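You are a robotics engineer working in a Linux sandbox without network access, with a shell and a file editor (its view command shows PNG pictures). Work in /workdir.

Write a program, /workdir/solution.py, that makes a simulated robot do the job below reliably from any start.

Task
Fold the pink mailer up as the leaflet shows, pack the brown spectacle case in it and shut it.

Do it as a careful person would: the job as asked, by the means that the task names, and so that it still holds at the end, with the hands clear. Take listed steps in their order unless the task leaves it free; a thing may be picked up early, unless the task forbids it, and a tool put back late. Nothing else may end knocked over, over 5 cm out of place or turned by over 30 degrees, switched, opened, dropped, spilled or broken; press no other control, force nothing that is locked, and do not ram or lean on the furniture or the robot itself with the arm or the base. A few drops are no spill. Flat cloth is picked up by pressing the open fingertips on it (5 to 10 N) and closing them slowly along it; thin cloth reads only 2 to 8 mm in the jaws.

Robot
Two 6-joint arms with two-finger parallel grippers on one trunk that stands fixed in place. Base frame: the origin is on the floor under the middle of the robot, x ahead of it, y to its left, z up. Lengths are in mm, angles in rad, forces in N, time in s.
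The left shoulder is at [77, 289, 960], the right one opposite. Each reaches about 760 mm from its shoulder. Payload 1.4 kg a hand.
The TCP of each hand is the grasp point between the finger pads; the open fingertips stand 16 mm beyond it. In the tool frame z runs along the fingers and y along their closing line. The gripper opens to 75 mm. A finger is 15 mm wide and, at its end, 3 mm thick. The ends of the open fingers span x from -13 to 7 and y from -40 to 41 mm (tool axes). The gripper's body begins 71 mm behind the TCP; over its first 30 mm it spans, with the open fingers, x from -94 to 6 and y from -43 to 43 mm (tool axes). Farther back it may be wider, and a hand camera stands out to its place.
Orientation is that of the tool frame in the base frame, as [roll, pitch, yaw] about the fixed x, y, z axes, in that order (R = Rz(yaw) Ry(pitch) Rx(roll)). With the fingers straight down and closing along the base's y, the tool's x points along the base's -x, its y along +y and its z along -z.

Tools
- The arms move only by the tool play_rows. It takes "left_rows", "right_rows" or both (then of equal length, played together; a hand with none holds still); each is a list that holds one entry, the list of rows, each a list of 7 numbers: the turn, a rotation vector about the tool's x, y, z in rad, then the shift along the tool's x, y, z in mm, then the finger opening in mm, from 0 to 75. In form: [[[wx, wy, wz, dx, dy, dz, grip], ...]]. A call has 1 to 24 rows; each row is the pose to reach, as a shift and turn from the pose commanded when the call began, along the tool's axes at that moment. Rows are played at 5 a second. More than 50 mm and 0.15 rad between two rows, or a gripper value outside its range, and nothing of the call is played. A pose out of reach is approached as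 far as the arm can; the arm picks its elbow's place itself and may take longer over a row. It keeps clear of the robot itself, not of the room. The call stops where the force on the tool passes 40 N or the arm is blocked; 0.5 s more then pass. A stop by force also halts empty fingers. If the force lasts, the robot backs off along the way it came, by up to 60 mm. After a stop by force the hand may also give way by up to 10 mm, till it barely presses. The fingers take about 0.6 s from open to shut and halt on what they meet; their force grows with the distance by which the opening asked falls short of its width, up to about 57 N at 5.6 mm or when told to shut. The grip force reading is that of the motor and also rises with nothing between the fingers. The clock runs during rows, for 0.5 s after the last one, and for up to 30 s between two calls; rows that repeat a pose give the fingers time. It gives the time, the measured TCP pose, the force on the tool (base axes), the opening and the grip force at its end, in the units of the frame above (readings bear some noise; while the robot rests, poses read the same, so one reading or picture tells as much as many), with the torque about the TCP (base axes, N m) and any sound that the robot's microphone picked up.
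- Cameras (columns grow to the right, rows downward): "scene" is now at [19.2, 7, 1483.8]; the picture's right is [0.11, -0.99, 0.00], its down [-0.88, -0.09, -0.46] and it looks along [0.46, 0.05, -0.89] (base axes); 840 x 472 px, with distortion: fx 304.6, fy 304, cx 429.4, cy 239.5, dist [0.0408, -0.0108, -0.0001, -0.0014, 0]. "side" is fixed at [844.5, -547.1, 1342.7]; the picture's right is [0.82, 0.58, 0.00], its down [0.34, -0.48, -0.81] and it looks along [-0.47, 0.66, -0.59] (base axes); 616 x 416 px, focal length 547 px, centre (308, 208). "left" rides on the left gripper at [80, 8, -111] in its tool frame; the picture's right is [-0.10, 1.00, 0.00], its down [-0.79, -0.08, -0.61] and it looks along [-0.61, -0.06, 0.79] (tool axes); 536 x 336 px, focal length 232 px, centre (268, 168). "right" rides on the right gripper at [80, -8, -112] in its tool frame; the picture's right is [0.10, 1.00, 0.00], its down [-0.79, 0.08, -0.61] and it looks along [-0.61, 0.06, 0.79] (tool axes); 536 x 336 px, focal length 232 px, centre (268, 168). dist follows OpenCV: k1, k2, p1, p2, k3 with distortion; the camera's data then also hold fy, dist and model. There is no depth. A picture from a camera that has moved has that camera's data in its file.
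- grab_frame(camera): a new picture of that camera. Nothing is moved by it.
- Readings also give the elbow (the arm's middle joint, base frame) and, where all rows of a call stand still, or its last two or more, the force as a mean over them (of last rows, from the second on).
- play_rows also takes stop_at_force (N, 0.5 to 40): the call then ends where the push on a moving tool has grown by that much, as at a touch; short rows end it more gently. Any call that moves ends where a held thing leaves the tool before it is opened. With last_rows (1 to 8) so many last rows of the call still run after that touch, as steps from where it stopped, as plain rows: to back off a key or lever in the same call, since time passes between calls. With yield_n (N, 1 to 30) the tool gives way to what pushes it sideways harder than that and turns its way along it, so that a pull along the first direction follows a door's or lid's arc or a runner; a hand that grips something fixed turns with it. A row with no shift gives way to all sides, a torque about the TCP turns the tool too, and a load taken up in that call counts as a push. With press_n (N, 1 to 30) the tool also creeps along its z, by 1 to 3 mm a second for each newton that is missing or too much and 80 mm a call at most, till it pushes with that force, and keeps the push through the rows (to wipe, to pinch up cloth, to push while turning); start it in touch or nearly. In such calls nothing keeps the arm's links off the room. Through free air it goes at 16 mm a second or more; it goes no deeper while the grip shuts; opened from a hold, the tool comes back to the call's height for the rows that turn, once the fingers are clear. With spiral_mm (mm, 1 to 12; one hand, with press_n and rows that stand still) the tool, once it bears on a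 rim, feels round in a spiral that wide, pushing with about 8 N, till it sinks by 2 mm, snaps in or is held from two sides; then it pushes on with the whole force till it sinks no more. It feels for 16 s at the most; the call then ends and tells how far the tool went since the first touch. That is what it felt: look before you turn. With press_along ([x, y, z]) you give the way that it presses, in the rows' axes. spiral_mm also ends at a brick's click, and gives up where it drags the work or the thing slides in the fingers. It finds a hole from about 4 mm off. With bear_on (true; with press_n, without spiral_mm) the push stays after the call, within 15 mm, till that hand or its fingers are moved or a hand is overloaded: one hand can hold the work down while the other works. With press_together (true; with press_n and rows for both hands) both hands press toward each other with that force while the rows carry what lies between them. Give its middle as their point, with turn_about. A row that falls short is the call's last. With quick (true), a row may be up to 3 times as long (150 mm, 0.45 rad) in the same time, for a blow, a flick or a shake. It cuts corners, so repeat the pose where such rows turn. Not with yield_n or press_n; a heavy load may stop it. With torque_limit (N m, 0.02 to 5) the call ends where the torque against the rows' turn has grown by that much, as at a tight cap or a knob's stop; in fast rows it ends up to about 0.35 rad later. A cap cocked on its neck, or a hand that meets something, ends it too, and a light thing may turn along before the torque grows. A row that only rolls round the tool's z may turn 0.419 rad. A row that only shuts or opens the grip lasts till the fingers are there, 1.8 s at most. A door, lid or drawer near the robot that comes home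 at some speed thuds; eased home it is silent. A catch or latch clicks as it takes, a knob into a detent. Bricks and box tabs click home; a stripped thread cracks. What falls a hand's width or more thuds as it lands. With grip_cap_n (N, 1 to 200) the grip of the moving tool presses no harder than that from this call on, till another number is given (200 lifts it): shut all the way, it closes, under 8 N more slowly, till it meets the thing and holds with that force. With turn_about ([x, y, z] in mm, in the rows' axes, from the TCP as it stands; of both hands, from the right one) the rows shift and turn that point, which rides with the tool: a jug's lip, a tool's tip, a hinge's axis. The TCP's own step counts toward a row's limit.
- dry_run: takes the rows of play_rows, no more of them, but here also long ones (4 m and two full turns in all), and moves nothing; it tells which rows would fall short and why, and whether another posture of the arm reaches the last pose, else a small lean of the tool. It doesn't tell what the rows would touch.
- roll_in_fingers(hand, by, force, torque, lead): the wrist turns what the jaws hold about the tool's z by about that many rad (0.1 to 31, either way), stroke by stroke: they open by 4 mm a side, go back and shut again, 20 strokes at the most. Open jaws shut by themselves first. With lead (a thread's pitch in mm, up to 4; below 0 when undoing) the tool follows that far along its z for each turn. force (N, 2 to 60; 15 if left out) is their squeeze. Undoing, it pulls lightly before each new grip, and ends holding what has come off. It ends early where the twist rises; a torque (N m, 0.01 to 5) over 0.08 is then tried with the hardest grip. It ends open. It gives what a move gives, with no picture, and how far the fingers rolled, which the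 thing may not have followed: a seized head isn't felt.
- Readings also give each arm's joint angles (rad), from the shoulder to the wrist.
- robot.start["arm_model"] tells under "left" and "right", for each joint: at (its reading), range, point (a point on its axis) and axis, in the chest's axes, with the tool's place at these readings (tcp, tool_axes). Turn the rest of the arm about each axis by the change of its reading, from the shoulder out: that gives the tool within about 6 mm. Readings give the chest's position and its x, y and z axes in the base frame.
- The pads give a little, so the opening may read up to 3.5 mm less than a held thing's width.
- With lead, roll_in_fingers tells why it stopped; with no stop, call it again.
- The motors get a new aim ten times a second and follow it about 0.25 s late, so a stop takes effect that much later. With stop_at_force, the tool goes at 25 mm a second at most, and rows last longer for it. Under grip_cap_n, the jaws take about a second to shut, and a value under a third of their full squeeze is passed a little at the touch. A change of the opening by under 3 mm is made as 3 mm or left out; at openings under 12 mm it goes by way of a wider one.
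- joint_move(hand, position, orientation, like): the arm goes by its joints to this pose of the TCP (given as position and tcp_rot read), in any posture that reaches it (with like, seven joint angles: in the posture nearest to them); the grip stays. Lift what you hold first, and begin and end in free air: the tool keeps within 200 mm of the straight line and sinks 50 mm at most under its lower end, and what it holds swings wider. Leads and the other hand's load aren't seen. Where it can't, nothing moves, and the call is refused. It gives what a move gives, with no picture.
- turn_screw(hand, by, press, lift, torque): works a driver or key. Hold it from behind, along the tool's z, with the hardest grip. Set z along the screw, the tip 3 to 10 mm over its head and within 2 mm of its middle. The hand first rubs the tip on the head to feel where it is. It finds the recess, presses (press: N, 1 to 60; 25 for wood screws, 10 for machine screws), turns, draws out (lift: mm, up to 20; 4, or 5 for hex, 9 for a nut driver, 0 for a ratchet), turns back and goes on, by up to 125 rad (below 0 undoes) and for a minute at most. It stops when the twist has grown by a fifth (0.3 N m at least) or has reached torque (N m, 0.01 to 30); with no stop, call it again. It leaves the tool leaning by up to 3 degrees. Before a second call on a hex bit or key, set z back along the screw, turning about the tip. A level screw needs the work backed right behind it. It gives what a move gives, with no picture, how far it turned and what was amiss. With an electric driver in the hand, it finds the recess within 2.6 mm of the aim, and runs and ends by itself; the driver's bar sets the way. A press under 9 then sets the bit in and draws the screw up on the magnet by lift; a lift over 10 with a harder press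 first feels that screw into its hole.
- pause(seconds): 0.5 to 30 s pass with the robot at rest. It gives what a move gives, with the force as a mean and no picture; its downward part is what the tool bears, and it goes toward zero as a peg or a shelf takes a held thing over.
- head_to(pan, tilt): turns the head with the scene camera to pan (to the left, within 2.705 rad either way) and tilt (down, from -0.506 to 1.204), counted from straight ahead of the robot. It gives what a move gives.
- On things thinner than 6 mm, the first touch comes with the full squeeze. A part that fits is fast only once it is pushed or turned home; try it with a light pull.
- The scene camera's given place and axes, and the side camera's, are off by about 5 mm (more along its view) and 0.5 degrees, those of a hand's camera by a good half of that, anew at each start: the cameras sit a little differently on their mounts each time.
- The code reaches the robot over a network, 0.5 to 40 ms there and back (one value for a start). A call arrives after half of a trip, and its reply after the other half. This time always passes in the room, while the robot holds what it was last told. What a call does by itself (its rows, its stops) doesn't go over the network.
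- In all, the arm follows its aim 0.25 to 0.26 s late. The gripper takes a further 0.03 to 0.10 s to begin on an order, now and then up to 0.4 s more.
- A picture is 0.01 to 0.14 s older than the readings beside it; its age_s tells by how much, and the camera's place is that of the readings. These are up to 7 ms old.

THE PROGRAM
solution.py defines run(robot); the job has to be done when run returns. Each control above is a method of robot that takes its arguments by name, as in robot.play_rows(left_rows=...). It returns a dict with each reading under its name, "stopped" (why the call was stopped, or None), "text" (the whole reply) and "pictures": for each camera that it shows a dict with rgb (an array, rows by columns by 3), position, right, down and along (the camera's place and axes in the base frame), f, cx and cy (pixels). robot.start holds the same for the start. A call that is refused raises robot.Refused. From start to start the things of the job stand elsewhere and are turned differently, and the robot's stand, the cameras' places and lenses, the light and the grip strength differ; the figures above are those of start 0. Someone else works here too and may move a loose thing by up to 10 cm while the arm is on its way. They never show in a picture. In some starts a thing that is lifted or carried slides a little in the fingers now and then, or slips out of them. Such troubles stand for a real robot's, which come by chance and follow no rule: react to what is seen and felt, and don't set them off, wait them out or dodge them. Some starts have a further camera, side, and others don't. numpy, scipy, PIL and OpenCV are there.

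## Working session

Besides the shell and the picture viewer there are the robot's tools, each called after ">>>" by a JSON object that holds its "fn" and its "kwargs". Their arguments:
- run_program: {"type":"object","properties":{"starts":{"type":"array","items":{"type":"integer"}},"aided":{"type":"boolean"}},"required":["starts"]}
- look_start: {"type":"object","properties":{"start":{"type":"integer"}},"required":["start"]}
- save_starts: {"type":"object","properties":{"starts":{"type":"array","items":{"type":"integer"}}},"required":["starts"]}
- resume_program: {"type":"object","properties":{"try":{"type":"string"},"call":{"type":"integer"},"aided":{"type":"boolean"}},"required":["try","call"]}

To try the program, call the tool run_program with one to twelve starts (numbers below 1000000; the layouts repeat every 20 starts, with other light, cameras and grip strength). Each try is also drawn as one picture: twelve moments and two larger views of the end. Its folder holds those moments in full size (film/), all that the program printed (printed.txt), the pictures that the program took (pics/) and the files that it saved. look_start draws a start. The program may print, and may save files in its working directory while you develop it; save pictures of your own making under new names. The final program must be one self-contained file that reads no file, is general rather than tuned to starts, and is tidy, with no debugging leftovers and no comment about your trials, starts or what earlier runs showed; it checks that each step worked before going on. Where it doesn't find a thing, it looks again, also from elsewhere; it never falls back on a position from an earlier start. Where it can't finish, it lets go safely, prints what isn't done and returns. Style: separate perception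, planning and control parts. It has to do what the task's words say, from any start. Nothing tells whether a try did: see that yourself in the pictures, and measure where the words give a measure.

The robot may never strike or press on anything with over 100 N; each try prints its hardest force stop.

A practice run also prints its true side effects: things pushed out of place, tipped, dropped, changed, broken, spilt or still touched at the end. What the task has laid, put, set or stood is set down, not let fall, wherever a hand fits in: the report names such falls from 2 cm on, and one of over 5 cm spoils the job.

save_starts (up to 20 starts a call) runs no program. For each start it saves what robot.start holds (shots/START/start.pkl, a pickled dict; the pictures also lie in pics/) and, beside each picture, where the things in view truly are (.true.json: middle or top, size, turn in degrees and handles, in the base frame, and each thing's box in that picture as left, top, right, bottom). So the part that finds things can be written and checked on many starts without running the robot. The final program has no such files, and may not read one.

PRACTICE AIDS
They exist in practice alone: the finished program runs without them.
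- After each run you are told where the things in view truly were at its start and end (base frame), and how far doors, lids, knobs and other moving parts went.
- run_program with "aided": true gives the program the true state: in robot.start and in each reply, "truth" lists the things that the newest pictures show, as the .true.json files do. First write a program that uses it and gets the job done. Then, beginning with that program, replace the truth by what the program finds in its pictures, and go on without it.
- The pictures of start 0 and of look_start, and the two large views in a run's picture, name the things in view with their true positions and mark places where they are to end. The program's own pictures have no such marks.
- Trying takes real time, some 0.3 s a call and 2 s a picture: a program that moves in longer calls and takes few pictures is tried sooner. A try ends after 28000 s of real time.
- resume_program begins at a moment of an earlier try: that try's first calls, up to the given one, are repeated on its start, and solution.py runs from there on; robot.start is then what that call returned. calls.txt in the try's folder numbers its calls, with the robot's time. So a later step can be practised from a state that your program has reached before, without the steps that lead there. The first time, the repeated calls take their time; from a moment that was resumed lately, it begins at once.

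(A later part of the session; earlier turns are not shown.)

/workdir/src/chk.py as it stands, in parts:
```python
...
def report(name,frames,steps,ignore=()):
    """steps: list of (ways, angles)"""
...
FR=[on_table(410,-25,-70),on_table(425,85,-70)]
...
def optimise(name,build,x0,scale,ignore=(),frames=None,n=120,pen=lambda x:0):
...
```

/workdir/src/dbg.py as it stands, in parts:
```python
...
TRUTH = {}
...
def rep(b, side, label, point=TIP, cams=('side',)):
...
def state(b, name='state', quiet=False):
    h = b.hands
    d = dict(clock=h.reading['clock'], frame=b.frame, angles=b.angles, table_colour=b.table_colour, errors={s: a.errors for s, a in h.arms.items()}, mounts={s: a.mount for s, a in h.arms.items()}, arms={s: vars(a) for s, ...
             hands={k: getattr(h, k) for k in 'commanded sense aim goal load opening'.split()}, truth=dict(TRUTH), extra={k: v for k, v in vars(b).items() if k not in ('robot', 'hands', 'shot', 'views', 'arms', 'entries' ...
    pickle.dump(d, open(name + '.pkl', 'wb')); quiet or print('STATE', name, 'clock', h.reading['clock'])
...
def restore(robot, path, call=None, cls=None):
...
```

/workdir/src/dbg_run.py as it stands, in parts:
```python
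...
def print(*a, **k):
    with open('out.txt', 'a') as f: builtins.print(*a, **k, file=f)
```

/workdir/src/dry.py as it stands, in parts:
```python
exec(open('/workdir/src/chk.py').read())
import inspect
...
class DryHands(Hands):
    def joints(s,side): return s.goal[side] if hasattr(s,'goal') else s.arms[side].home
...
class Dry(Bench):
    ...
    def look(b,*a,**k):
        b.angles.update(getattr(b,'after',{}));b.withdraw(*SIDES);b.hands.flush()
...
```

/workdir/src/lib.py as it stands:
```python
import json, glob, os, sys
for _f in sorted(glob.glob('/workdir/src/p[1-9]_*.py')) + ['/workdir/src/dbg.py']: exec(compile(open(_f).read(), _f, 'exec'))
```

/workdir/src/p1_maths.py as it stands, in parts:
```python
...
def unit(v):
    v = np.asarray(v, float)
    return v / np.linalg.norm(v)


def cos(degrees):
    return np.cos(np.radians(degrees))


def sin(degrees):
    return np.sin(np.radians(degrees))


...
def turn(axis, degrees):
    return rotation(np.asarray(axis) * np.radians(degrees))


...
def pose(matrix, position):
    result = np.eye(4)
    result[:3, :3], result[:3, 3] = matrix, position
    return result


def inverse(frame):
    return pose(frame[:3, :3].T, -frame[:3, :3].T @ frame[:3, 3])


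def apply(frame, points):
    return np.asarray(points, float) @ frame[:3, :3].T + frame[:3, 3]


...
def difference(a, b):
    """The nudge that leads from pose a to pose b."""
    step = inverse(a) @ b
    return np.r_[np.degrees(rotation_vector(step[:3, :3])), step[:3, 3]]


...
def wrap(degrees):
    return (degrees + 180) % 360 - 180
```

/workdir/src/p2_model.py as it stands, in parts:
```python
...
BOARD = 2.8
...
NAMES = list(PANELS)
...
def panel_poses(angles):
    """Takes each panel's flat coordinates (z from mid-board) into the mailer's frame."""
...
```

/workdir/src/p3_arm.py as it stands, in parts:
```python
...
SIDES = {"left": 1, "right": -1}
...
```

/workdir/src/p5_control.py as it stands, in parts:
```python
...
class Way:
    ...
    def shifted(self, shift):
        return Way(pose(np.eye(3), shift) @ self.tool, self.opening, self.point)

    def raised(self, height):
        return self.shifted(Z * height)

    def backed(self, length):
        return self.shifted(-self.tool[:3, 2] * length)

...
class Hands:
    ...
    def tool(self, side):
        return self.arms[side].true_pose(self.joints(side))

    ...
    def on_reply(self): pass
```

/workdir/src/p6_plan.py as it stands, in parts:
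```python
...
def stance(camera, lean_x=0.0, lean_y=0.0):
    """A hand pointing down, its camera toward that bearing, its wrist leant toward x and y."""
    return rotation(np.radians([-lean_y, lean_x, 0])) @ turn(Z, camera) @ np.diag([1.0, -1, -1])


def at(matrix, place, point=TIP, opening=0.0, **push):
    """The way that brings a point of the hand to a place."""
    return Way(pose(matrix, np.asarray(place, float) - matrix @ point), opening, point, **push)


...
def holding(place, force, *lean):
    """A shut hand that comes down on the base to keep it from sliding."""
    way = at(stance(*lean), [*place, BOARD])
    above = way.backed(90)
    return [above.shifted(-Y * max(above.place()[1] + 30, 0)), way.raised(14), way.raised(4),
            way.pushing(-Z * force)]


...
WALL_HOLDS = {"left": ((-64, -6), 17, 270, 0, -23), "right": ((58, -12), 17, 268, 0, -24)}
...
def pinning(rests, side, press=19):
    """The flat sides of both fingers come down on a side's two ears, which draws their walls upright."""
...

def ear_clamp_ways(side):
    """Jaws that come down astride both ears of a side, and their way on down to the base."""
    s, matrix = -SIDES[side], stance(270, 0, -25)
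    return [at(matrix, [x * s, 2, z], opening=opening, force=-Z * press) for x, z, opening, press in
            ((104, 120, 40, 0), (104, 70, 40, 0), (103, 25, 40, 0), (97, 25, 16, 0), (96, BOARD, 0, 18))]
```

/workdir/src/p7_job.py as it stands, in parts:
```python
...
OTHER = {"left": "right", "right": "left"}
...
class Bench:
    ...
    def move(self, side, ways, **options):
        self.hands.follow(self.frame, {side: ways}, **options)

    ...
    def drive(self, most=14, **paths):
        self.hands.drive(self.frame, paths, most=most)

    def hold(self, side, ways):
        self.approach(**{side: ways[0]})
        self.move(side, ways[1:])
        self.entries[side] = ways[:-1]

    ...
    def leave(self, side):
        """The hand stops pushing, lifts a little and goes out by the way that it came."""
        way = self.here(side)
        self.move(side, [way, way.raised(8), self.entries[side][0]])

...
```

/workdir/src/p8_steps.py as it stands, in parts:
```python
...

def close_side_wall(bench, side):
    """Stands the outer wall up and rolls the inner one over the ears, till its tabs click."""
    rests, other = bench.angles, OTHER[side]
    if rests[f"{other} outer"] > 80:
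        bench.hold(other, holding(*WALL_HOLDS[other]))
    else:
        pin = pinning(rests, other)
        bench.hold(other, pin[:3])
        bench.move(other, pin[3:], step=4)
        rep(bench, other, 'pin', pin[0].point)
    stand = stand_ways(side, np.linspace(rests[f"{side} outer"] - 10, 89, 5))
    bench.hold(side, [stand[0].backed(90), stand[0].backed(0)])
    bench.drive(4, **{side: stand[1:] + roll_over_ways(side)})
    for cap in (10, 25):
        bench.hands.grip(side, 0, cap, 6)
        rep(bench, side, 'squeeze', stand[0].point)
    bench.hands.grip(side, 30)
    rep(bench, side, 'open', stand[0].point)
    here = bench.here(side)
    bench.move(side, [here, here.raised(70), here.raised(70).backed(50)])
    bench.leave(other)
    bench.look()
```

```bash
cd /workdir; sed -n '/^def run/,$p' runs/042_start0/solution.py | cut -c1-220; cut -c1-200 runs/042_start0/out.txt | tail -12; sed -n '/^def run/,$p' runs/043_start0/solution.py | cut -c1-220;  cut -c1-200 runs/043_start0/out.txt | tail -12; tail -12 runs/042_start0/calls.txt | tr '\n' ';'; ls runs/042_start0
```

```text
def run(robot):
    b = restore(robot, '/workdir/runs/037_start0/s13.pkl')
    try:
        side = 'right'; bench = b; other = OTHER[side]
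        rests, out = dict(bench.angles), -X * SIDES[side]
        pin = pinning(rests, 'left')
        bench.hold('left', pin[:3])
        bench.move('left', pin[3:], step=4)
        rep(b, 'left', 'pin', pin[0].point)
        up, over = roll_up_ways(rests, side), roll_over_ways(side)
        up = up[-3:]
        beside = up[0].shifted(out * 14)
        bench.hold(side, [beside.raised(60), beside.raised(15), beside])
        bench.drive(**{side: up})
        bench.drive(5, **{side: over})
        rep(bench, side, 'down', cams=('side',))
        bench.hands.grip(side, 0, 45, 6)
        rep(bench, side, 'squeeze', cams=('side',))
        bench.hands.grip(side, 30)
        bench.move(side, [astride(side, 100.5, 33, 32, 12), astride(side, 101, 38, 34, 35, 0, -10), astride(side, 101, 34, 33, 48, 0, -28), crimp_way(side, 0, 0).raised(3), crimp_way(side, 6, 1)])
        rep(bench, side, 'crimp', crimp_way(side, 0, 0).point)
        bench.let_go(other)
        state(b, 'mid'); print('calls', TRUTH['calls'])
        TRUTH['verbose'] = 1
        latch = latch_ways(rests, side)
        bench.hold(other, [latch[0].backed(70), latch[0].backed(8)])
        rep(bench, side, 'ready', crimp_way(side, 0, 0).point)
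        bench.drive(6, **{other: latch, side: [crimp_way(side, p, 2 + 0.6 * w.force @ out) for p, w in zip((10, 14, 18, 21, 22, 22, 22), latch)]})
        rep(bench, side, 'latched', crimp_way(side, 0, 0).point)
        bench.move_both(**{other: [latch[-1].backed(0), latch[-1].backed(60)], side: [crimp_way(side, 15, 0)]})
        rep(bench, side, 'alone', crimp_way(side, 0, 0).point)
        here = bench.here(side); here.opening = 45
        bench.move(side, [here, here.raised(12), here.raised(50).backed(50)])
        bench.let_go(other, 30)
        bench.look()
    except Trouble as e: print('TROUBLE', e)
  r [ 97. -43.   8.] err [ -2. -13. -19.] F18+0 box [-6. -1.  1.] 
  l [77. 17. 27.] err [-1. -1.  5.] F4-0 box [-6. -1.  1.] RI=111 RT=41
  r [ 96. -43.   8.] err [ -4. -13. -19.] F21-0 box [-6. -1.  1.] 
  l [83. 18. 28.] err [-0. -0.  8.] F6-0 box [-6.  0.  2.] RI=120 RT=38 RO=89
  r [ 95. -44.   8.] err [ -4. -14. -19.] F23-1 box [-6.  0.  2.] 
  l [98. 20. 36.] err [10.  2. 18.] F9-3 box [-9.  4.  5.] RI=123 RT=40 RO=90
  r [ 96. -45.   7.] err [ -4. -15. -20.] F23-2 box [-9.  4.  5.] 
  l [112.  24.  48.] err [25.  6. 31.] F12-8 box [-12.   9.  10.] RI=113 RT=43 RO=88
  r [ 97. -47.   6.] err [ -2. -17. -21.] F24-3 box [-12.   9.  10.] 
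latched r t711 tip [ 97. -47.   6.] err [ -2. -17. -21.] rot 6 f [ 5.  2. 17.] w29/11N box [-13.   9.  11.] LI=17 LFE=80 RI=112 RFE=89 LBE=76 RT=44 RO=88 front=84 RBE=89 back=84
alone   r t714 tip [ 98. -53.  -2.] err [ -2. -23. -29.] rot 7 f [-6.  3.  7.] w30/6N box [-10.  10.   1.] LI=17 LFE=80 LO=-4 RI=111 RFE=89 LBE=76 RT=44 RO=88 front=84 RBE=89 back=84
LOOK14 call 464 t723 at 400,-22,-83 moved [ -7.   3. -15.] vs [-0.  2.  0.] 0.89 LI=18 LFE=29 RI=73 RFE=83 LBE=76 RT=25 RO=58 front=79 RBE=80 back=76
def run(robot):
    b = restore(robot, '/workdir/runs/035_start0/s12.pkl')
    try:
        crease_side_wall(b, 'right')
    except Trouble as e: print('TROUBLE', e)
sheathe r t624 tip [155.   2.  26.] err [ 8.  2. -0.] rot 1 f [ 4.  1. -1.] w24/2N box [ 0. -0.  1.] LI=17 LFE=80 RI=34 RFE=83 LBE=82 RT=7 RO=23 front=68 RBE=80 back=64
sheathe r t625 tip [151.   3.  30.] err [11.  3.  1.] rot 2 f [ 5.  1. -0.] w22/2N box [ 0. -0.  1.] LI=17 LFE=80 RI=32 RFE=83 LBE=82 RT=7 RO=29 front=68 RBE=80 back=64
sheathe r t626 tip [147.   4.  31.] err [7. 4. 2.] rot 2 f [ 2. -0.  1.] w13/2N box [ 0. -0.  1.] LI=17 LFE=80 RI=29 RFE=83 LBE=82 RT=5 RO=33 front=68 RBE=80 back=64
sheathe r t627 tip [148.   4.  27.] err [ 8.  4. -2.] rot 2 f [ 1. -2.  1.] w6/1N box [ 0. -0.  1.] LI=17 LFE=80 RI=29 RFE=83 LBE=82 RT=5 RO=30 front=68 RBE=80 back=64
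clamp   r t629 tip [148.   4.  27.] err [ 8.  4. -2.] rot 2 f [ 2. -1.  0.] w2/57N box [ 0. -0.  1.] LI=17 LFE=80 RI=30 RFE=83 LBE=82 RT=6 RO=31 front=68 RBE=80 back=64
crease  r t630 tip [147.   4.  28.] err [ 6.  4. -1.] rot 2 f [ 2. -0.  0.] w2/57N box [ 0. -0.  1.] LI=17 LFE=80 RI=30 RFE=83 LBE=82 RT=6 RO=31 front=68 RBE=80 back=64
crease  r t631 tip [151.   3.  23.] err [6. 3. 0.] rot 1 f [3. 1. 2.] w2/57N box [ 0. -0.  1.] LI=17 LFE=80 RI=37 RFE=83 LBE=82 RT=15 RO=26 front=68 RBE=80 back=64
crease  r t632 tip [153.   3.  17.] err [5. 3. 1.] rot 1 f [2. 1. 3.] w2/56N box [ 0. -0.  1.] LI=17 LFE=80 RI=38 RFE=83 LBE=82 RT=35 RO=16 front=68 RBE=80 back=64
crease  r t633 tip [153.   3.   8.] err [4. 3. 0.] rot 1 f [2. 0. 2.] w2/57N box [ 0. -0.  1.] LI=17 LFE=80 RI=38 RFE=83 LBE=82 RT=57 RO=4 front=68 RBE=80 back=64
crease  r t634 tip [151.   3.   5.] err [2. 3. 1.] rot 1 f [ 2. -2.  6.] w2/57N box [ 0. -0.  1.] LI=17 LFE=80 RI=39 RFE=83 LBE=82 RT=70 front=68 RBE=80 back=64
end     r t634 tip [151.   3.   5.] err [2. 3. 1.] rot 1 f [ 2. -2.  6.] w2/57N box [ 0. -0.  1.] LI=17 LFE=80 RI=39 RFE=83 LBE=82 RT=70 front=68 RBE=80 back=64
LOOK13 call 402 t644 at 414,-15,-75 moved [0. 0. 0.] vs [-0.  0. -1.] 0.88 LI=17 LFE=80 RI=23 RFE=83 LBE=82 RT=34 RO=11 front=68 RBE=80 back=64
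453 711.2 s grab_frame;454 713.6 s play_rows;455 713.6 s grab_frame;456 716.6 s play_rows;457 718.1 s play_rows;458 718.9 s joint_move;459 719.7 s joint_move;460 723.0 s play_rows;461 723.1 s grab_frame;462 723.2 s grab_frame;463 723.2 s grab_frame;464 723.4 s grab_frame;calls.txt
film
film.png
look14.pkl
mid.pkl
out.txt
pics
printed.txt
s14.pkl
solution.py
```

```bash
cd /workdir; grep -n " 6[89][0-9]\.[0-9] s" runs/042_start0/calls.txt | tail -14 | tr '\n' ';'; cat > src/x_b.py <<'E'
def run(robot):
    robot.start['clock'] = 697.7
    b = bench = restore(robot, '/workdir/runs/042_start0/mid.pkl', 1)
    h = b.hands; h.unsure = set(); h.astray = set()
    h.goal['right'] = h.joints('right')
    rep(b, 'right', 'start')
    T = inverse(b.frame) @ h.tool('right'); T0 = T.copy()
    for k in range(1, 10):
        P = pose(np.eye(3), [99.5, 0, 50 - min(k, 3) * 3]) @ pose(turn(Y, -4 * k), [0, 0, 0]) @ pose(np.eye(3), [-99.5, 0, -50]) @ T0
        d = difference(T, P); T = P
        r = h.reading = robot.play_rows(right_rows=[[[*np.radians(d[:3]).tolist(), *d[3:].tolist(), 0.0]] * 2], grip_cap_n=200)
        h.on_reply()
        rep(b, 'right', f'tilt{4*k}')
E
cd src; ./mk x_b.py
```

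```text
428:428 680.6 s play_rows;429:429 681.5 s play_rows;430:430 682.3 s play_rows;431:431 683.2 s play_rows;432:432 684.7 s play_rows;433:433 685.9 s play_rows;434:434 687.1 s play_rows;435:435 687.2 s grab_frame;436:436 690.3 s play_rows;437:437 690.3 s grab_frame;438:438 691.7 s play_rows;439:439 694.4 s play_rows;440:440 694.5 s grab_frame;441:441 697.7 s play_rows;
```

>>> {"fn": "resume_program", "kwargs": {"try": "042_start0", "call": 437, "aided": true}}

```text
start 0: the program ran to its end; ended at 699 s after 19 calls; force stops 0; side effects: sale mailer right side is still touched; sale mailer right inner is still touched; sale mailer left front ear is still touched; sale mailer left back ear is still touched; picture: runs/058_start0/film.png
truly, at the start (base frame, mm): pink mailer middle [401.0, 27.0, 741.0], turned -80.0 degrees; brown spectacle case middle [606.0, -123.0, 756.0], turned -175.0 degrees; pink mailer inside top [405.0, 28.0, 743.0], turned -80.0 degrees; pink mailer left front ear middle [301.0, 131.0, 741.0], turned to -0.0 degrees (shut 90.0, open 0.0); pink mailer left outer wall middle [380.0, 149.0, 741.0], turned to -0.0 degrees (shut 90.0, open 0.0); pink mailer front wall middle [321.0, 13.0, 741.0], turned to 0.0 degrees (shut 90.0, open 0.0); pink mailer left wall top middle [375.0, 178.0, 741.0], turned to 0.0 degrees (shut 90.0, open 0.0); pink mailer left inner wall middle [370.0, 206.0, 741.0], turned to 0.0 degrees (shut 90.0, open 0.0); pink mailer right front ear middle [342.0, -105.0, 741.0], turned to -0.0 degrees (shut 90.0, open 0.0); pink mailer left back ear middle [460.0, 159.0, 741.0], turned to 0.0 degrees (shut 90.0, open 0.0); pink mailer right wall top middle [428.0, -123.0, 741.0], turned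 to 0.0 degrees (shut 90.0, open 0.0); pink mailer right outer wall middle [423.0, -95.0, 741.0], turned to -0.0 degrees (shut 90.0, open 0.0); pink mailer back wall middle [482.0, 41.0, 741.0], turned to -0.0 degrees (shut 90.0, open 0.0); pink mailer right inner wall middle [433.0, -151.0, 741.0], turned to 0.0 degrees (shut 90.0, open 0.0); pink mailer left lid wing middle [544.0, 159.0, 741.0], turned to 0.0 degrees (shut 90.0, open 0.0); pink mailer right back ear middle [501.0, -77.0, 741.0], turned to 0.0 degrees (shut 90.0, open 0.0)
truly, at the end (base frame, mm): pink mailer middle [406.0, -24.0, 741.0], turned -75.0 degrees; brown spectacle case middle [620.0, -301.0, 756.0], turned 173.0 degrees; pink mailer inside top [409.0, -23.0, 743.0], turned -75.0 degrees; pink mailer right wall top middle [430.0, -115.0, 794.0], turned to 72.2 degrees (shut 90.0, open 0.0); pink mailer right inner wall middle [429.0, -113.0, 769.0], turned to 108.0 degrees (shut 90.0, open 0.0); pink mailer right outer wall middle [431.0, -119.0, 767.0], turned to 90.6 degrees (shut 90.0, open 0.0); pink mailer right front ear middle [397.0, -124.0, 767.0], turned to 90.0 degrees (shut 90.0, open 0.0); pink mailer left front ear middle [348.0, 61.0, 767.0], turned to 85.1 degrees (shut 90.0, open 0.0); pink mailer left back ear middle [415.0, 80.0, 769.0], turned to 81.7 degrees (shut 90.0, open 0.0); pink mailer right back ear middle [464.0, -107.0, 769.0], turned to 90.0 degrees (shut 90.0, open 0.0); pink mailer left outer wall middle [374.0, 96.0, 742.0], turned to 0.3 degrees (shut 90.0, open 0.0); pink mailer left wall top middle [366.0, 124.0, 742.0], turned to -0.5 degrees (shut 90.0, open 0.0); pink mailer left lid wing middle [447.0, 96.0, 848.0], turned to -0.4 degrees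 (shut 90.0, open 0.0); pink mailer left inner wall middle [359.0, 150.0, 749.0], turned to 16.9 degrees (shut 90.0, open 0.0); pink mailer right lid wing middle [501.0, -108.0, 848.0], turned to 0.0 degrees (shut 90.0, open 0.0); pink mailer front wall middle [349.0, -39.0, 767.0], turned to 86.2 degrees (shut 90.0, open 0.0)
truly, parts that move: pink mailer left front ear turns from 90 (shut) to 0 (open) degrees: -0 at the start, -17.9 to 154.8 on the way, 85.1 at the end; pink mailer left outer wall turns from 90 (shut) to 0 (open) degrees: -0 at the start, -0.1 to 1.2 on the way, 0.3 at the end; pink mailer front wall turns from 90 (shut) to 0 (open) degrees: 0 at the start, 0 to 142.8 on the way, 86.2 at the end; pink mailer left wall top turns from 90 (shut) to 0 (open) degrees: 0 at the start, -0.5 to 14.2 on the way, -0.5 at the end; pink mailer left inner wall turns from 90 (shut) to 0 (open) degrees: 0 at the start, 0 to 48.8 on the way, 16.9 at the end; pink mailer right front ear turns from 90 (shut) to 0 (open) degrees: -0 at the start, -17.9 to 156.3 on the way, 90 at the end; pink mailer left back ear turns from 90 (shut) to 0 (open) degrees: 0 at the start, -16.4 to 156.7 on the way, 81.7 at the end; pink mailer right wall top turns from 90 (shut) to 0 (open) degrees: 0 at the start, -8.1 to 72.2 on the way, 72.2 at the end
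```

```bash
cd /workdir; ./last | cut -c1-220
```

```text
/workdir/runs/058_start0
start   r t698 tip [92. -1. 28.] err [0. 0. 0.] rot 0 f [ 3. -4.  5.] w8/43N box [ 0. -1.  0.] LI=17 LFE=84 RI=123 RFE=90 LBE=82 RT=55 RO=91 front=84 RBE=90 back=80
tilt4   r t691 tip [93.  0. 28.] err [ 1.  1. -0.] rot 2 f [ 5. -5.  9.] w9/45N box [ 0. -1.  1.] LI=17 LFE=85 RI=121 RFE=90 LBE=82 RT=58 RO=91 front=84 RBE=90 back=81
tilt8   r t692 tip [92.  3. 28.] err [0. 4. 0.] rot 5 f [ 5. -3. 10.] w10/51N box [ 1. -2.  3.] LI=17 LFE=86 RI=120 RFE=90 LBE=82 RT=59 RO=90 front=84 RBE=90 back=81
tilt12  r t693 tip [93.  4. 28.] err [1. 4. 0.] rot 9 f [ 7. -6. 13.] w11/57N box [ 1. -2.  3.] LI=17 LFE=85 RI=119 RFE=90 LBE=82 RT=60 RO=90 front=85 RBE=90 back=81
tilt16  r t694 tip [92.  6. 28.] err [-0.  6.  0.] rot 12 f [ 6. -4. 13.] w12/57N box [ 2. -4.  4.] LI=17 LFE=86 RI=117 RFE=90 LBE=82 RT=63 RO=90 front=85 RBE=90 back=81
tilt20  r t695 tip [93.  6. 28.] err [1. 7. 0.] rot 17 f [ 7. -8. 15.] w14/57N box [ 2. -4.  4.] LI=17 LFE=86 RI=115 RFE=90 LBE=82 RT=65 RO=90 front=85 RBE=90 back=81 lid=2
tilt24  r t696 tip [93.  6. 28.] err [1. 7. 0.] rot 20 f [ 7. -6. 16.] w16/57N box [ 2. -4.  4.] LI=17 LFE=86 RI=114 RFE=90 LBE=82 RT=66 RO=91 front=86 RBE=90 back=81 lid=2
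tilt28  r t697 tip [94.  7. 28.] err [2. 7. 0.] rot 24 f [ 7. -8. 16.] w18/57N box [ 2. -3.  5.] LI=17 LFE=85 RI=111 RFE=90 LBE=82 RT=69 RO=91 front=86 RBE=90 back=82
tilt32  r t698 tip [94.  7. 29.] err [2. 7. 1.] rot 28 f [ 6. -7. 16.] w19/57N box [ 2. -3.  5.] LI=17 LFE=85 RI=109 RFE=90 LBE=82 RT=71 RO=91 front=86 RBE=90 back=82
tilt36  r t699 tip [94.  7. 30.] err [2. 7. 2.] rot 32 f [ 6. -8. 17.] w21/57N box [ 2. -3.  5.] LI=17 LFE=85 RI=108 RFE=90 LBE=82 RT=72 RO=91 front=86 RBE=90 back=82
```

```bash
cd /workdir; tail -3 runs/058_start0/calls.txt; cat > src/x_b.py <<'E'
def run(robot):
    robot.start['clock'] = 697.7
    b = bench = restore(robot, '/workdir/runs/042_start0/mid.pkl', 1)
    h = b.hands; h.unsure = set(); h.astray = set()
    h.goal['right'] = h.joints('right')
    rep(b, 'right', 'start')
    T = inverse(b.frame) @ h.tool('right'); T0 = T.copy()
    def go(P, g, label, n=2):
        nonlocal T
        d = difference(T, P); T = P
        r = h.reading = robot.play_rows(right_rows=[[[*np.radians(d[:3]).tolist(), *d[3:].tolist(), g]] * n], grip_cap_n=200)
        h.on_reply()
        rep(b, 'right', label)
    for k in range(1, 6):
        go(pose(np.eye(3), [99.5, 0, 50 - k * 2]) @ pose(turn(Y, -4 * k), [0, 0, 0]) @ pose(np.eye(3), [-99.5, 0, -50]) @ T0, 0.0, f'tilt{36+4*k}')
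    print(h.reading['text'])
    go(pose(np.eye(3), [0, 0, 18]) @ T, 0.0, 'ease')
    go(T, 60.0, 'open', 5)
    go(pose(np.eye(3), [-20, -10, 30]) @ T, 60.0, 'up')
    go(pose(np.eye(3), [-20, -10, 30]) @ T, 60.0, 'up')
E
cd src; ./mk x_b.py
```

```text
454 698.5 s grab_frame
455 699.4 s play_rows
456 699.5 s grab_frame
```

>>> {"fn": "resume_program", "kwargs": {"try": "058_start0", "call": 456, "aided": true}}

```text
start 0: the program ran to its end; ended at 709 s after 19 calls; force stops 0; side effects: sale mailer left front ear is still touched; sale mailer left back ear is still touched; picture: runs/059_start0/film.png
truly, at the start (base frame, mm): pink mailer middle [401.0, 27.0, 741.0], turned -80.0 degrees; brown spectacle case middle [606.0, -123.0, 756.0], turned -175.0 degrees; pink mailer inside top [405.0, 28.0, 743.0], turned -80.0 degrees; pink mailer left front ear middle [301.0, 131.0, 741.0], turned to -0.0 degrees (shut 90.0, open 0.0); pink mailer left outer wall middle [380.0, 149.0, 741.0], turned to -0.0 degrees (shut 90.0, open 0.0); pink mailer front wall middle [321.0, 13.0, 741.0], turned to 0.0 degrees (shut 90.0, open 0.0); pink mailer left wall top middle [375.0, 178.0, 741.0], turned to 0.0 degrees (shut 90.0, open 0.0); pink mailer left inner wall middle [370.0, 206.0, 741.0], turned to 0.0 degrees (shut 90.0, open 0.0); pink mailer right front ear middle [342.0, -105.0, 741.0], turned to -0.0 degrees (shut 90.0, open 0.0); pink mailer left back ear middle [460.0, 159.0, 741.0], turned to 0.0 degrees (shut 90.0, open 0.0); pink mailer right wall top middle [428.0, -123.0, 741.0], turned to 0.0 degrees (shut 90.0, open 0.0); pink mailer right outer wall middle [423.0, -95.0, 741.0], turned to -0.0 degrees (shut 90.0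, open 0.0); pink mailer back wall middle [482.0, 41.0, 741.0], turned to -0.0 degrees (shut 90.0, open 0.0); pink mailer right inner wall middle [433.0, -151.0, 741.0], turned to 0.0 degrees (shut 90.0, open 0.0); pink mailer left lid wing middle [544.0, 159.0, 741.0], turned to 0.0 degrees (shut 90.0, open 0.0); pink mailer right back ear middle [501.0, -77.0, 741.0], turned to 0.0 degrees (shut 90.0, open 0.0)
truly, at the end (base frame, mm): pink mailer middle [397.0, -33.0, 745.0], turned -80.0 degrees; brown spectacle case middle [620.0, -301.0, 756.0], turned 173.0 degrees; pink mailer inside top [401.0, -32.0, 747.0], turned -80.0 degrees; pink mailer right inner wall middle [415.0, -128.0, 802.0], turned to 72.6 degrees (shut 90.0, open 0.0); pink mailer left back ear middle [413.0, 80.0, 766.0], turned to 60.2 degrees (shut 90.0, open 0.0); pink mailer left front ear middle [345.0, 66.0, 765.0], turned to 65.4 degrees (shut 90.0, open 0.0); pink mailer left outer wall middle [375.0, 89.0, 741.0], turned to 2.2 degrees (shut 90.0, open 0.0); pink mailer right front ear middle [384.0, -131.0, 772.0], turned to 88.3 degrees (shut 90.0, open 0.0); pink mailer right wall top middle [420.0, -154.0, 797.0], turned to 41.9 degrees (shut 90.0, open 0.0); pink mailer left wall top middle [370.0, 118.0, 742.0], turned to 0.2 degrees (shut 90.0, open 0.0); pink mailer right outer wall middle [417.0, -142.0, 771.0], turned to 57.7 degrees (shut 90.0, open 0.0); pink mailer right back ear middle [446.0, -121.0, 774.0], turned to 86.4 degrees (shut 90.0, open 0.0); pink mailer left inner wall middle [365.0, 145.0, 749.0], turned to 16.9 degrees (shut 90.0, open 0.0); pink mailer right lid wing middle [474.0, -121.0, 857.0], turned to 0.0 degrees (shut 90.0, open 0.0); pink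 mailer left lid wing middle [436.0, 86.0, 849.0], turned to -0.4 degrees (shut 90.0, open 0.0); pink mailer front wall middle [342.0, -42.0, 770.0], turned to 91.8 degrees (shut 90.0, open 0.0)
truly, parts that move: pink mailer left front ear turns from 90 (shut) to 0 (open) degrees: -0 at the start, -0 to 85.7 on the way, 65.4 at the end; pink mailer left outer wall turns from 90 (shut) to 0 (open) degrees: -0 at the start, -0 to 2.2 on the way, 2.2 at the end; pink mailer front wall turns from 90 (shut) to 0 (open) degrees: 0 at the start, 0 to 92.2 on the way, 91.8 at the end; pink mailer left wall top turns from 90 (shut) to 0 (open) degrees: 0 at the start, -0.5 to 0.2 on the way, 0.2 at the end; pink mailer left inner wall turns from 90 (shut) to 0 (open) degrees: 0 at the start, 0 to 16.9 on the way, 16.9 at the end; pink mailer right front ear turns from 90 (shut) to 0 (open) degrees: -0 at the start, -0 to 90 on the way, 88.3 at the end; pink mailer left back ear turns from 90 (shut) to 0 (open) degrees: 0 at the start, 0 to 81.7 on the way, 60.2 at the end; pink mailer right wall top turns from 90 (shut) to 0 (open) degrees: 0 at the start, 0 to 74 on the way, 41.9 at the end
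```

```bash
cd /workdir; ./last | cut -c1-220
```

```text
/workdir/runs/059_start0
start   r t698 tip [94.  7. 30.] err [0. 0. 0.] rot 0 f [ 6. -6. 16.] w21/57N box [ 2. -3.  5.] LI=17 LFE=85 RI=108 RFE=90 LBE=82 RT=72 RO=91 front=86 RBE=90 back=82
tilt40  r t700 tip [94.  7. 31.] err [-0. -0.  1.] rot 4 f [ 5. -8. 18.] w22/57N box [ 2. -3.  5.] LI=17 LFE=85 RI=107 RFE=90 LBE=82 RT=73 RO=91 front=86 RBE=90 back=83
tilt44  r t702 tip [96.  7. 32.] err [2. 0. 2.] rot 9 f [ 3. -8. 20.] w24/57N box [ 2. -3.  5.] LI=17 LFE=85 RI=107 RFE=90 LBE=82 RT=74 RO=90 front=86 RBE=90 back=83
  !! t702 ['the right forearm leant on something, up to 7 N']
tilt48  r t702 tip [95.  8. 33.] err [1. 1. 3.] rot 12 f [ 4. -9. 21.] w24/57N box [ 2. -3.  5.] LI=17 LFE=80 RI=106 RFE=90 LBE=81 RT=74 RO=90 front=86 RBE=90 back=83
  !! t703 ['right hand out of reach, approached as far as the arm can: row 1 (row 1: the arm would meet the other arm; short by 3.0 mm and 0.07 rad)', 'the right forearm leant on something, up to 5 N']
tilt52  r t703 tip [95.  8. 33.] err [1. 1. 3.] rot 12 f [  2. -10.  21.] w24/57N box [ 2. -3.  5.] LI=17 LFE=80 RI=106 RFE=90 LBE=81 RT=74 RO=90 front=86 RBE=90 back=83
  !! t704 ['right hand out of reach, approached as far as the arm can: row 1 (row 1: the arm would meet the other arm; short by 3.0 mm and 0.07 rad)', 'the right forearm leant on something, up to 5 N']
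tilt56  r t704 tip [95.  8. 33.] err [1. 1. 3.] rot 12 f [ 2. -9. 21.] w24/57N box [ 2. -3.  5.] LI=17 LFE=80 RI=106 RFE=90 LBE=81 RT=74 RO=90 front=86 RBE=90 back=83
clock: 704.0
left_position: [381.5, 64.5, 785.0]
left_tcp_rot: [-3.133, 0.881, 1.803]
left_contact_force: [-1.5, 4.0, 12.1]
left_ft_torque: [-0.39, -0.09, 0.05]
left_grip_width: 22.7
left_grasp_force: 0.0
left_joint angles: [0.429, 0.49, 0.0, 2.295, -0.278, 0.911, -0.689]
left_elbow: [191.2, 239.8, 1193.2]
right_position: [431.7, -114.4, 791.3]
right_tcp_rot: [-2.203, 0.306, -2.402]
right_contact_force: [-8.7, -4.0, 21.4]
right_ft_torque: [2.05, 0.96, 0.86]
right_grip_width: 24.3
right_grasp_force: 57.0
right_joint angles: [0.791, 0.808, 0.0, 1.752, 0.344, 2.524, 0.084]
right_elbow: [208.0, -150.1, 1141.9]
right hand out of reach, approached as far as the arm can: row 1 (row 1: the arm would meet the other arm; short by 3.0 mm and 0.07 rad)
right joints allow a turn about the tool's z of: [1.92, 0.0]
the right forearm leant on something, up to 5 N
chest position: [-0.4, -0.1, 960.0]
chest axes: [[1.0, 0.0, 0.0007], [0.0, 1.0, 0.0001], [-0.0007, -0.0001, 1.0]]
head pan, tilt: [0.106, 1.087]
  !! t705 ['the right forearm leant on something, up to 4 N']
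ease    r t705 tip [96.  8. 33.] err [2. 1. 3.] rot 12 f [ 3. -6. 15.] w24/57N box [ 2. -3.  5.] LI=17 LFE=80 RI=106 RFE=90 LBE=81 RT=74 RO=90 front=86 RBE=90 back=83
  !! t707 ['the right forearm leant on something, up to 5 N']
open    r t707 tip [94. 12. 28.] err [-0.  6. -2.] rot 11 f [-0. -3.  2.] w60/0N box [ 2. -3.  5.] LI=17 LFE=77 RI=97 RFE=89 LBE=77 RT=52 RO=87 front=88 RBE=89 back=85
  !! t708 ['the right forearm leant on something, up to 9 N']
up      r t708 tip [96. -4. 38.] err [  2. -11.   8.] rot 13 f [2. 1. 0.] w60/0N box [-3.  3. -6.] LI=17 LFE=66 RI=73 RFE=89 LBE=60 RT=42 RO=66 front=92 RBE=88 back=88 lid=4
  !! t709 ['the right forearm leant on something, up to 9 N']
up      r t709 tip [ 83. -19.  66.] err [-11. -26.  36.] rot 15 f [ 1.  1. -0.] w60/0N box [-3.  3. -6.] LI=17 LFE=65 LO=2 RI=73 RFE=88 LBE=60 RT=42 RO=58 front=92 RBE=86 back=85 lid=6
```

```bash
cd /workdir; ls pics dev | head -80; ls runs/059_start0/pics | head
```

```text
dev:
base.py
cal.py
cal0.py
calib.py
carve.py
e1.py
e10.py
e11.py
e12.py
e13.py
e2.py
e3.py
e4.py
e5.py
e6.py
e7.py
e8.py
e9.py
flatfit.py
fr.py
gfit.py
gparse.py
guardS.pkl
guardS2.pkl
kin.py
model.py
mont.py
rect.py
spheres.pkl
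stiff.py
top.py
x0.py

pics:
508_side.json
508_side.png
509_side.json
509_side.png
511_side.json
511_side.png
513_side.json
513_side.png
515_side.json
515_side.png
```

```bash
cd /workdir; ls runs/059_start0/ runs/059_start0/film runs/058_start0/pics; cat shots/0/pics/000_scene.true.json | head -c 2500; ls /tmp/*.png | head -30
```

```text
runs/058_start0/pics:
487_side.json
487_side.png
488_side.json
488_side.png
490_side.json
490_side.png
492_side.json
492_side.png
494_side.json
494_side.png
496_side.json
496_side.png
498_side.json
498_side.png
500_side.json
500_side.png
502_side.json
502_side.png
504_side.json
504_side.png
506_side.json
506_side.png

runs/059_start0/:
calls.txt
film
film.png
out.txt
pics
printed.txt
solution.py

runs/059_start0/film:
00_690s.png
01_690s.png
02_690s.png
03_690s.png
04_690s.png
05_690s.png
06_709s.png
07_709s.png
08_709s.png
09_709s.png
10_709s.png
11_709s.png
{"time_s": 0.0, "things": [{"name": "pink mailer", "centre": [401.0, 27.0, 741.0], "size": [196.0, 113.0, 3.0], "yaw": -80.0, "tilt": 0, "foot_top_z": [740.0, 743.0], "box": [400, 220, 475, 262]}, {"name": "brown spectacle case", "centre": [606.0, -123.0, 756.0], "size": [150.0, 52.0, 32.0], "yaw": -175.0, "tilt": 0, "foot_top_z": [740.0, 772.0], "box": [483, 160, 502, 205]}, {"name": "pink mailer inside", "top": [405.0, 28.0, 743.0], "size": [152.0, 86.0], "yaw": -80.0}, {"name": "pink mailer left front ear", "centre": [301.0, 131.0, 741.0], "handles": [[301.0, 151.0, 741.0]], "moves": "turns", "axis": [0.98, 0.17, 0.0], "pivot": [303.0, 106.0, 741.0], "now": -0.0, "shut_open": [90.0, 0.0], "box": [382, 262, 402, 278]}, {"name": "pink mailer left outer wall", "centre": [380.0, 149.0, 741.0], "moves": "turns", "axis": [0.98, 0.17, 0.0], "pivot": [384.0, 124.0, 741.0], "now": -0.0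, "shut_open": [90.0, 0.0], "box": [381, 224, 401, 263]}, {"name": "pink mailer front wall", "centre": [321.0, 13.0, 741.0], "moves": "turns", "axis": [-0.17, 0.98, 0.0], "pivot": [346.0, 17.0, 741.0], "now": 0.0, "shut_open": [90.0, 0.0], "box": [402, 256, 476, 279]}, {"name": "pink mailer left wall top", "centre": [375.0, 178.0, 741.0], "moves": "turns", "axis": [0.98, 0.17, 0.0], "pivot": [375.0, 174.0, 741.0], "now": 0.0, "shut_open": [90.0, 0.0], "box": [379, 243, 382, 262]}, {"name": "pink mailer left inner wall", "centre": [370.0, 206.0, 741.0], "handles": [[367.0, 223.0, 741.0]], "moves": "turns", "axis": [0.98, 0.17, 0.0], "pivot": [374.0, 181.0, 741.0], "now": 0.0, "shut_open": [90.0, 0.0], "box": [359, 228, 379, 262]}, {"name": "pink mailer right front ear", "centre": [342.0, -105.0, 741.0], "handles": [[350.0, -123.0, 741.0]], "moves": "turns", "axis": [-0.98, -0.17, 0.0], "pivot": [336.0, -81.0, 741.0], "now": -0.0, "shut_open": [90.0, 0.0], "box": [474, 256, 495, 274]}, {"name": "pink mailer left back ear", "centre": [460.0, 159.0, 741.0], "handles": [[453.0, 178.0, 741.0]], "moves": "turns", "axis": [0.98, 0.17, 0.0], "pivot": [466.0, 135.0, 741.0], "now": 0.0, "shut_open": [90.0, 0.0], "box": [383, 209, 401, 224]}, {"name": "pink mailer right wall top", "centre": [428.0, -123.0, 741.0], "moves": "turns", "axis": [-0.98, -0.17, 0.0], "pivot": [427.0, -120.0, 741.0], "now": 0.0, "shut_open": [90.0, 0.0], "box": [487, 220, 495, 255]}, {"name": "pink mailer right outer wall", "centre": [423.0, -95.0, 741.0], "moves": "turns", "axis": [-0.98, -0.17, 0.0], "pivot": [418.0/tmp/a.png
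/tmp/b.png
/tmp/sc0.png
/tmp/sc1.png
/tmp/sd.png
```

View /workdir/start0/pics/000_side.png

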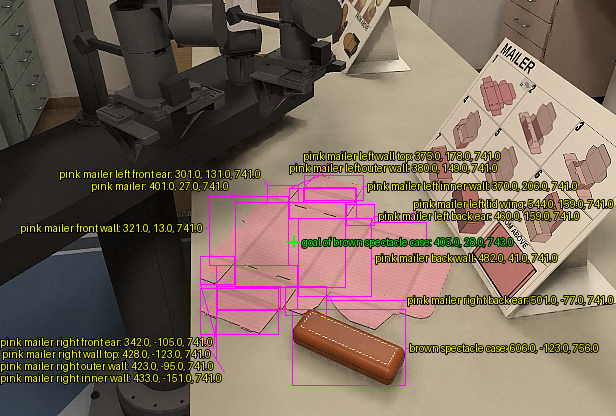

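```bash
cd /workdir/src; python3 - <<'E'
s=open('p6_plan.py').read()
i=s.index('def ear_clamp_ways')
s=s[:i]+'''FINGER_BACK = np.array([-13.0, 0, 2.5])
ROLL_STANCES = {"left": (330, -25), "right": (180, -25)}


def roll_stance(side, lean):
    camera = ROLL_STANCES[side][0]
    return stance(camera, -lean * cos(camera), -lean * sin(camera))


def roll_folds(side, outer, top, inner):
    return {f"{side} outer": outer, f"{side} top": top, f"{side} inner": inner}


def roll_ways(rests, side):
    """A fingertip on the creased flap stands the outer wall up and lays the inner one over."""
    s, ways = -SIDES[side], []
    outer, top, inner = (rests[name] for name in roll_folds(side, 0, 0, 0))
    for lean, *folds in ((32, outer - 8, top, inner), (34, outer + 12, top + 6, inner + 8),
                         (38, 62, top + 7, inner + 10), (42, 78, top + 7, inner + 12),
                         (46, 91, top + 8, inner + 14), (48, 92, 52, 34)):
        frame = panel_poses(roll_folds(side, *folds))[NAMES.index(f"{side} inner")]
        place = apply(frame, [175 * s, ROLL_STANCES[side][1], -BOARD / 2])
        push = unit(frame[:3, 2] - 0.4 * X * s)
        ways.append(at(roll_stance(side, lean), place, force=3 * push * bool(ways), drive=push))
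    return ways


def roll_press_way(side, press):
    """The backs of the shut fingers lie across the roll and flatten its top."""
    s = -SIDES[side]
    return at(roll_stance(side, 48), [93 * s, ROLL_STANCES[side][1], 56], FINGER_BACK,
              force=-Z * press - X * s * (2 + 0.08 * press))


LATCH_STANCES = {"right": (0, 270, -45, -10), "left": (0, 270, 45, -10)}


def latch_ways(side, y, *lean):
    """The other hand's fingertip swings the inner wall down against the ears."""
    s, ways = -SIDES[side], []
    for inner, push in ((5, 0), (25, 1), (42, 2), (58, 2), (73, 2.5), (85, 3), (92, 4)):
        frame = panel_poses(roll_folds(side, 90, 88, inner))[NAMES.index(f"{side} inner")]
        place = apply(frame, [196 * s, y, -BOARD / 2])
        ways.append(at(stance(*lean), place, force=push * frame[:3, 2], drive=frame[:3, 2]))
    return ways
'''
open('p6_plan.py','w').write(s)
E
cat > /tmp/h1.py <<'E'
exec(open('/workdir/src/chk.py').read())
base={**dict.fromkeys(NAMES[1:],0),'front':88,'back':84,**{n:88 for n in NAMES if 'ear' in n}}
for side in ('right','left'):
    o=OTHER[side]; s=-SIDES[side]
    A={**base,**roll_folds(side,30,42,12),**(roll_folds(o,0,0,17) if side=='right' else roll_folds(o,90,90,90))}
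    report('roll '+side,FR,[({side:w},{**A,**roll_folds(side,0,0,0)}) for w in roll_ways(A,side)+[roll_press_way(side,20)]],ignore=())
    def build(x):
        ROLL_STANCES[side]=(ROLL_STANCES[side][0],x[4])
        L=latch_ways(side,*x[:4]);L=[L[0].backed(60)]+L
        return [({side:roll_press_way(side,20),o:w},{**A,**roll_folds(side,90,90,90)}) for w in L[::2]+L[-1:]]
    optimise('latch '+side,build,[0,270,-45*s,-10,-25],[8,15,5,6,8],ignore=[side+' '+n for n in('outer','top','inner','front ear','back ear')],n=100,pen=lambda x:max(abs(x[4])-35,0))
E
time python3 /tmp/h1.py
```

```text
== roll right
  (410,-25,-70) r:right front ear=0@6
  (425,85,-70) r:right front ear=0@6
== latch right [-19, 257, -41, -26, 13] -9
  (410,-25,-70) r:right wing=7@0 ltab=11@4 arms=3@4 l:front=3@4 l:lid=8@3
  (425,85,-70) r:right wing=7@0 ltab=11@4 arms=3@4 l:front=3@4 l:lid=8@3
== roll left
  (410,-25,-70) llim=14@6 l:left front ear=1@6 l:left wing=4@5 l:left back ear=7@5
  (425,85,-70) l:left front ear=1@6 l:left wing=4@5 l:left back ear=7@5
== latch left [-3, 268, 46, -32, -21] -12
  (410,-25,-70) llim=14@0 rtab=6@4 arms=4@4 r:lid=2@4 r:front=3@2
  (425,85,-70) rtab=6@4 arms=4@4 r:lid=2@4 r:front=3@2
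real	0m25.941s
user	0m23.020s
sys	0m2.690s
```

```bash
cd /workdir/src; python3 - <<'E'
s=open('p6_plan.py').read()
i=s.index('LATCH_STANCES')
s=s[:i]+'''LATCH_STANCES = {"right": (26, 0, 270, -45, -10), "left": (26, 0, 270, 45, -10)}


def latch_ways(side):
    """The other hand's fingertip swings the inner wall down against the ears."""
    s, ways = -SIDES[side], []
    radius, y, *lean = LATCH_STANCES[side]
    for inner, push in ((0, 0), (25, 1.5), (42, 2.5), (58, 3), (73, 3), (85, 3.5), (92, 5)):
        frame = panel_poses(roll_folds(side, 90, 88, inner))[NAMES.index(f"{side} inner")]
        place = apply(frame, [(156.5 + np.interp(inner, [25, 85], [38, radius])) * s, y, -BOARD / 2])
        ways.append(at(stance(*lean), place, force=push * frame[:3, 2], drive=frame[:3, 2]))
    return ways
'''
open('p6_plan.py','w').write(s)
E
cat > /tmp/h1.py <<'E'
exec(open('/workdir/src/chk.py').read())
side=sys.argv[1]
base={**dict.fromkeys(NAMES[1:],0),'front':88,'back':84,**{n:88 for n in NAMES if 'ear' in n}}
o=OTHER[side]; s=-SIDES[side]
A={**base,**roll_folds(side,30,42,12),**(roll_folds(o,0,0,17) if side=='right' else roll_folds(o,90,90,90))}
def build(x):
    ROLL_STANCES[side]=(x[5],x[6]);LATCH_STANCES[side]=x[:5]
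    L=latch_ways(side)
    return [({side:roll_press_way(side,20),o:w},{**A,**roll_folds(side,90,90,90)}) for w in (L[0].backed(60),L[0],L[3],L[-1])]
c=180 if s>0 else 330
pen=lambda x:max(abs(x[6])-35,0)+2*max(24-x[0],0)+max(abs(x[1])-35,0)+max(abs(wrap(x[5]-90-90*s))-35,0)
for x0 in ([26,-10,270,-45*s,-15,c,15],[26,15,270,-45*s,-15,c,-25],[28,-10,270+45*s,-36*s,-10,c,20],[28,15,270-45*s,-55*s,-10,c+20*(s>0),-20]):
    optimise('latch '+side,build,x0,[3,8,15,5,6,8,8],ignore=[side+' '+n for n in('outer','top','inner','front ear','back ear')],n=220,pen=pen)
E
(python3 /tmp/h1.py right > /tmp/r.txt &  python3 /tmp/h1.py left > /tmp/l.txt; wait); cat /tmp/r.txt /tmp/l.txt
```

```text
== latch right [25, -24, 255, -45, -25, 175, 14] 1
  (410,-25,-70) ltab=21@3 arms=9@3
  (425,85,-70) rlim=17@0 ltab=21@3 arms=9@3
== latch right [25, -22, 260, -28, -34, 179, 11] -3
  (410,-25,-70) arms=6@3 l:front=6@3
  (425,85,-70) rlim=24@0 arms=6@3 l:front=6@3
== latch right [24, -24, 289, -30, -20, 176, 13] -3
  (410,-25,-70) arms=5@3 l:front=6@3
  (425,85,-70) rlim=19@0 arms=5@3 l:front=6@3
== latch right [26, 6, 186, -44, -4, 178, -33] -4
  (410,-25,-70) arms=6@3 l:left back ear=5@2
  (425,85,-70) rlim=23@0 arms=6@3 l:left back ear=5@2
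== latch left [35, -14, 297, 43, -25, 325, -35] -5
  (410,-25,-70) llim=19@0 rtab=7@3 arms=2@3 r:lid=6@3 r:front=6@3
  (425,85,-70) rtab=7@3 arms=2@3 r:lid=6@3 r:front=6@3
== latch left [27, -4, 289, 41, -32, 325, -35] -4
  (410,-25,-70) llim=20@0 rtab=11@3 arms=2@3
  (425,85,-70) rtab=11@3 arms=2@3
== latch left [31, 9, 256, 36, -33, 327, -34] -5
  (410,-25,-70) llim=18@0 arms=6@3 r:lid=3@3 r:tuck=8@1 r:front=5@2
  (425,85,-70) arms=6@3 r:lid=3@3 r:tuck=8@1 r:front=5@2
== latch left [26, 22, 363, 41, -12, 328, -21] -13
  (410,-25,-70) llim=18@0 arms=-6@3 r:right top=5@2 r:right inner=5@2
  (425,85,-70) arms=-6@3 r:right top=5@2 r:right inner=5@2
```

```bash
cd /workdir/src; python3 - <<'E'
s=open('p6_plan.py').read()
s=s.replace('ROLL_STANCES = {"left": (330, -25), "right": (180, -25)}','ROLL_STANCES = {"left": (325, -30), "right": (176, 14)}')
s=s.replace('LATCH_STANCES = {"right": (26, 0, 270, -45, -10), "left": (26, 0, 270, 45, -10)}','LATCH_STANCES = {"right": (25, -24, 255, -45, -25), "left": (27, 0, 285, 41, -32)}')
open('p6_plan.py','w').write(s)
s=open('p8_steps.py').read()
i=s.index('def close_side_wall')
s=s[:i]+'''def close_side_wall(bench, side):
    """Stands the outer wall up and rolls the inner one over the ears, till its tabs click."""
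    rests, other = bench.angles, OTHER[side]
    if rests[f"{other} outer"] > 80:
        bench.hold(other, holding(*WALL_HOLDS[other]))
    else:
        pin = pinning(rests, other)
        bench.hold(other, pin[:3])
        bench.move(other, pin[3:], step=4)
        rep(bench, other, 'pin', pin[0].point)
    roll = roll_ways(rests, side)
    bench.hold(side, [roll[0].shifted([-20 * SIDES[side], 0, 70]), roll[0].shifted([-6 * SIDES[side], 0, 0])])
    bench.drive(4, **{side: roll})
    for press in (4, 10, 16, 22, 28):
        bench.move(side, [roll_press_way(side, press)], step=4)
        rep(bench, side, f'press{press}', FINGER_BACK)
    bench.leave(other)
    state(bench, 'pressed'); print('calls', TRUTH['calls'])
    latch = latch_ways(side)
    bench.hold(other, [latch[0].raised(15).backed(70), latch[0].raised(8)])
    rep(bench, side, 'ready', FINGER_BACK)
    bench.drive(5, **{other: latch})
    rep(bench, side, 'latched', FINGER_BACK)
    bench.move(other, [latch[-1].backed(0), latch[-1].backed(25), latch[-1].backed(25).raised(30).backed(70)])
    rep(bench, side, 'alone', FINGER_BACK)
    bench.move(side, [roll_press_way(side, 0), roll_press_way(side, 0).raised(15), roll_press_way(side, 0).raised(15).backed(70)])
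    bench.look()
'''
open('p8_steps.py','w').write(s)
E
cat > x_b.py <<'E'
def run(robot):
    b = bench = restore(robot, '/workdir/runs/057_start0/s13.pkl')
    try:
        TRUTH['verbose'] = 1
        close_side_wall(b, 'right')
    except Trouble as e: print('TROUBLE', e)
E
./mk x_b.py; grep -n "^41[4-9]" ../runs/057_start0/calls.txt; tail -2 ../runs/057_start0/calls.txt
```

```text
414:414 660.7 s grab_frame
415:415 660.8 s grab_frame
416:416 660.9 s grab_frame
415 660.8 s grab_frame
416 660.9 s grab_frame
```

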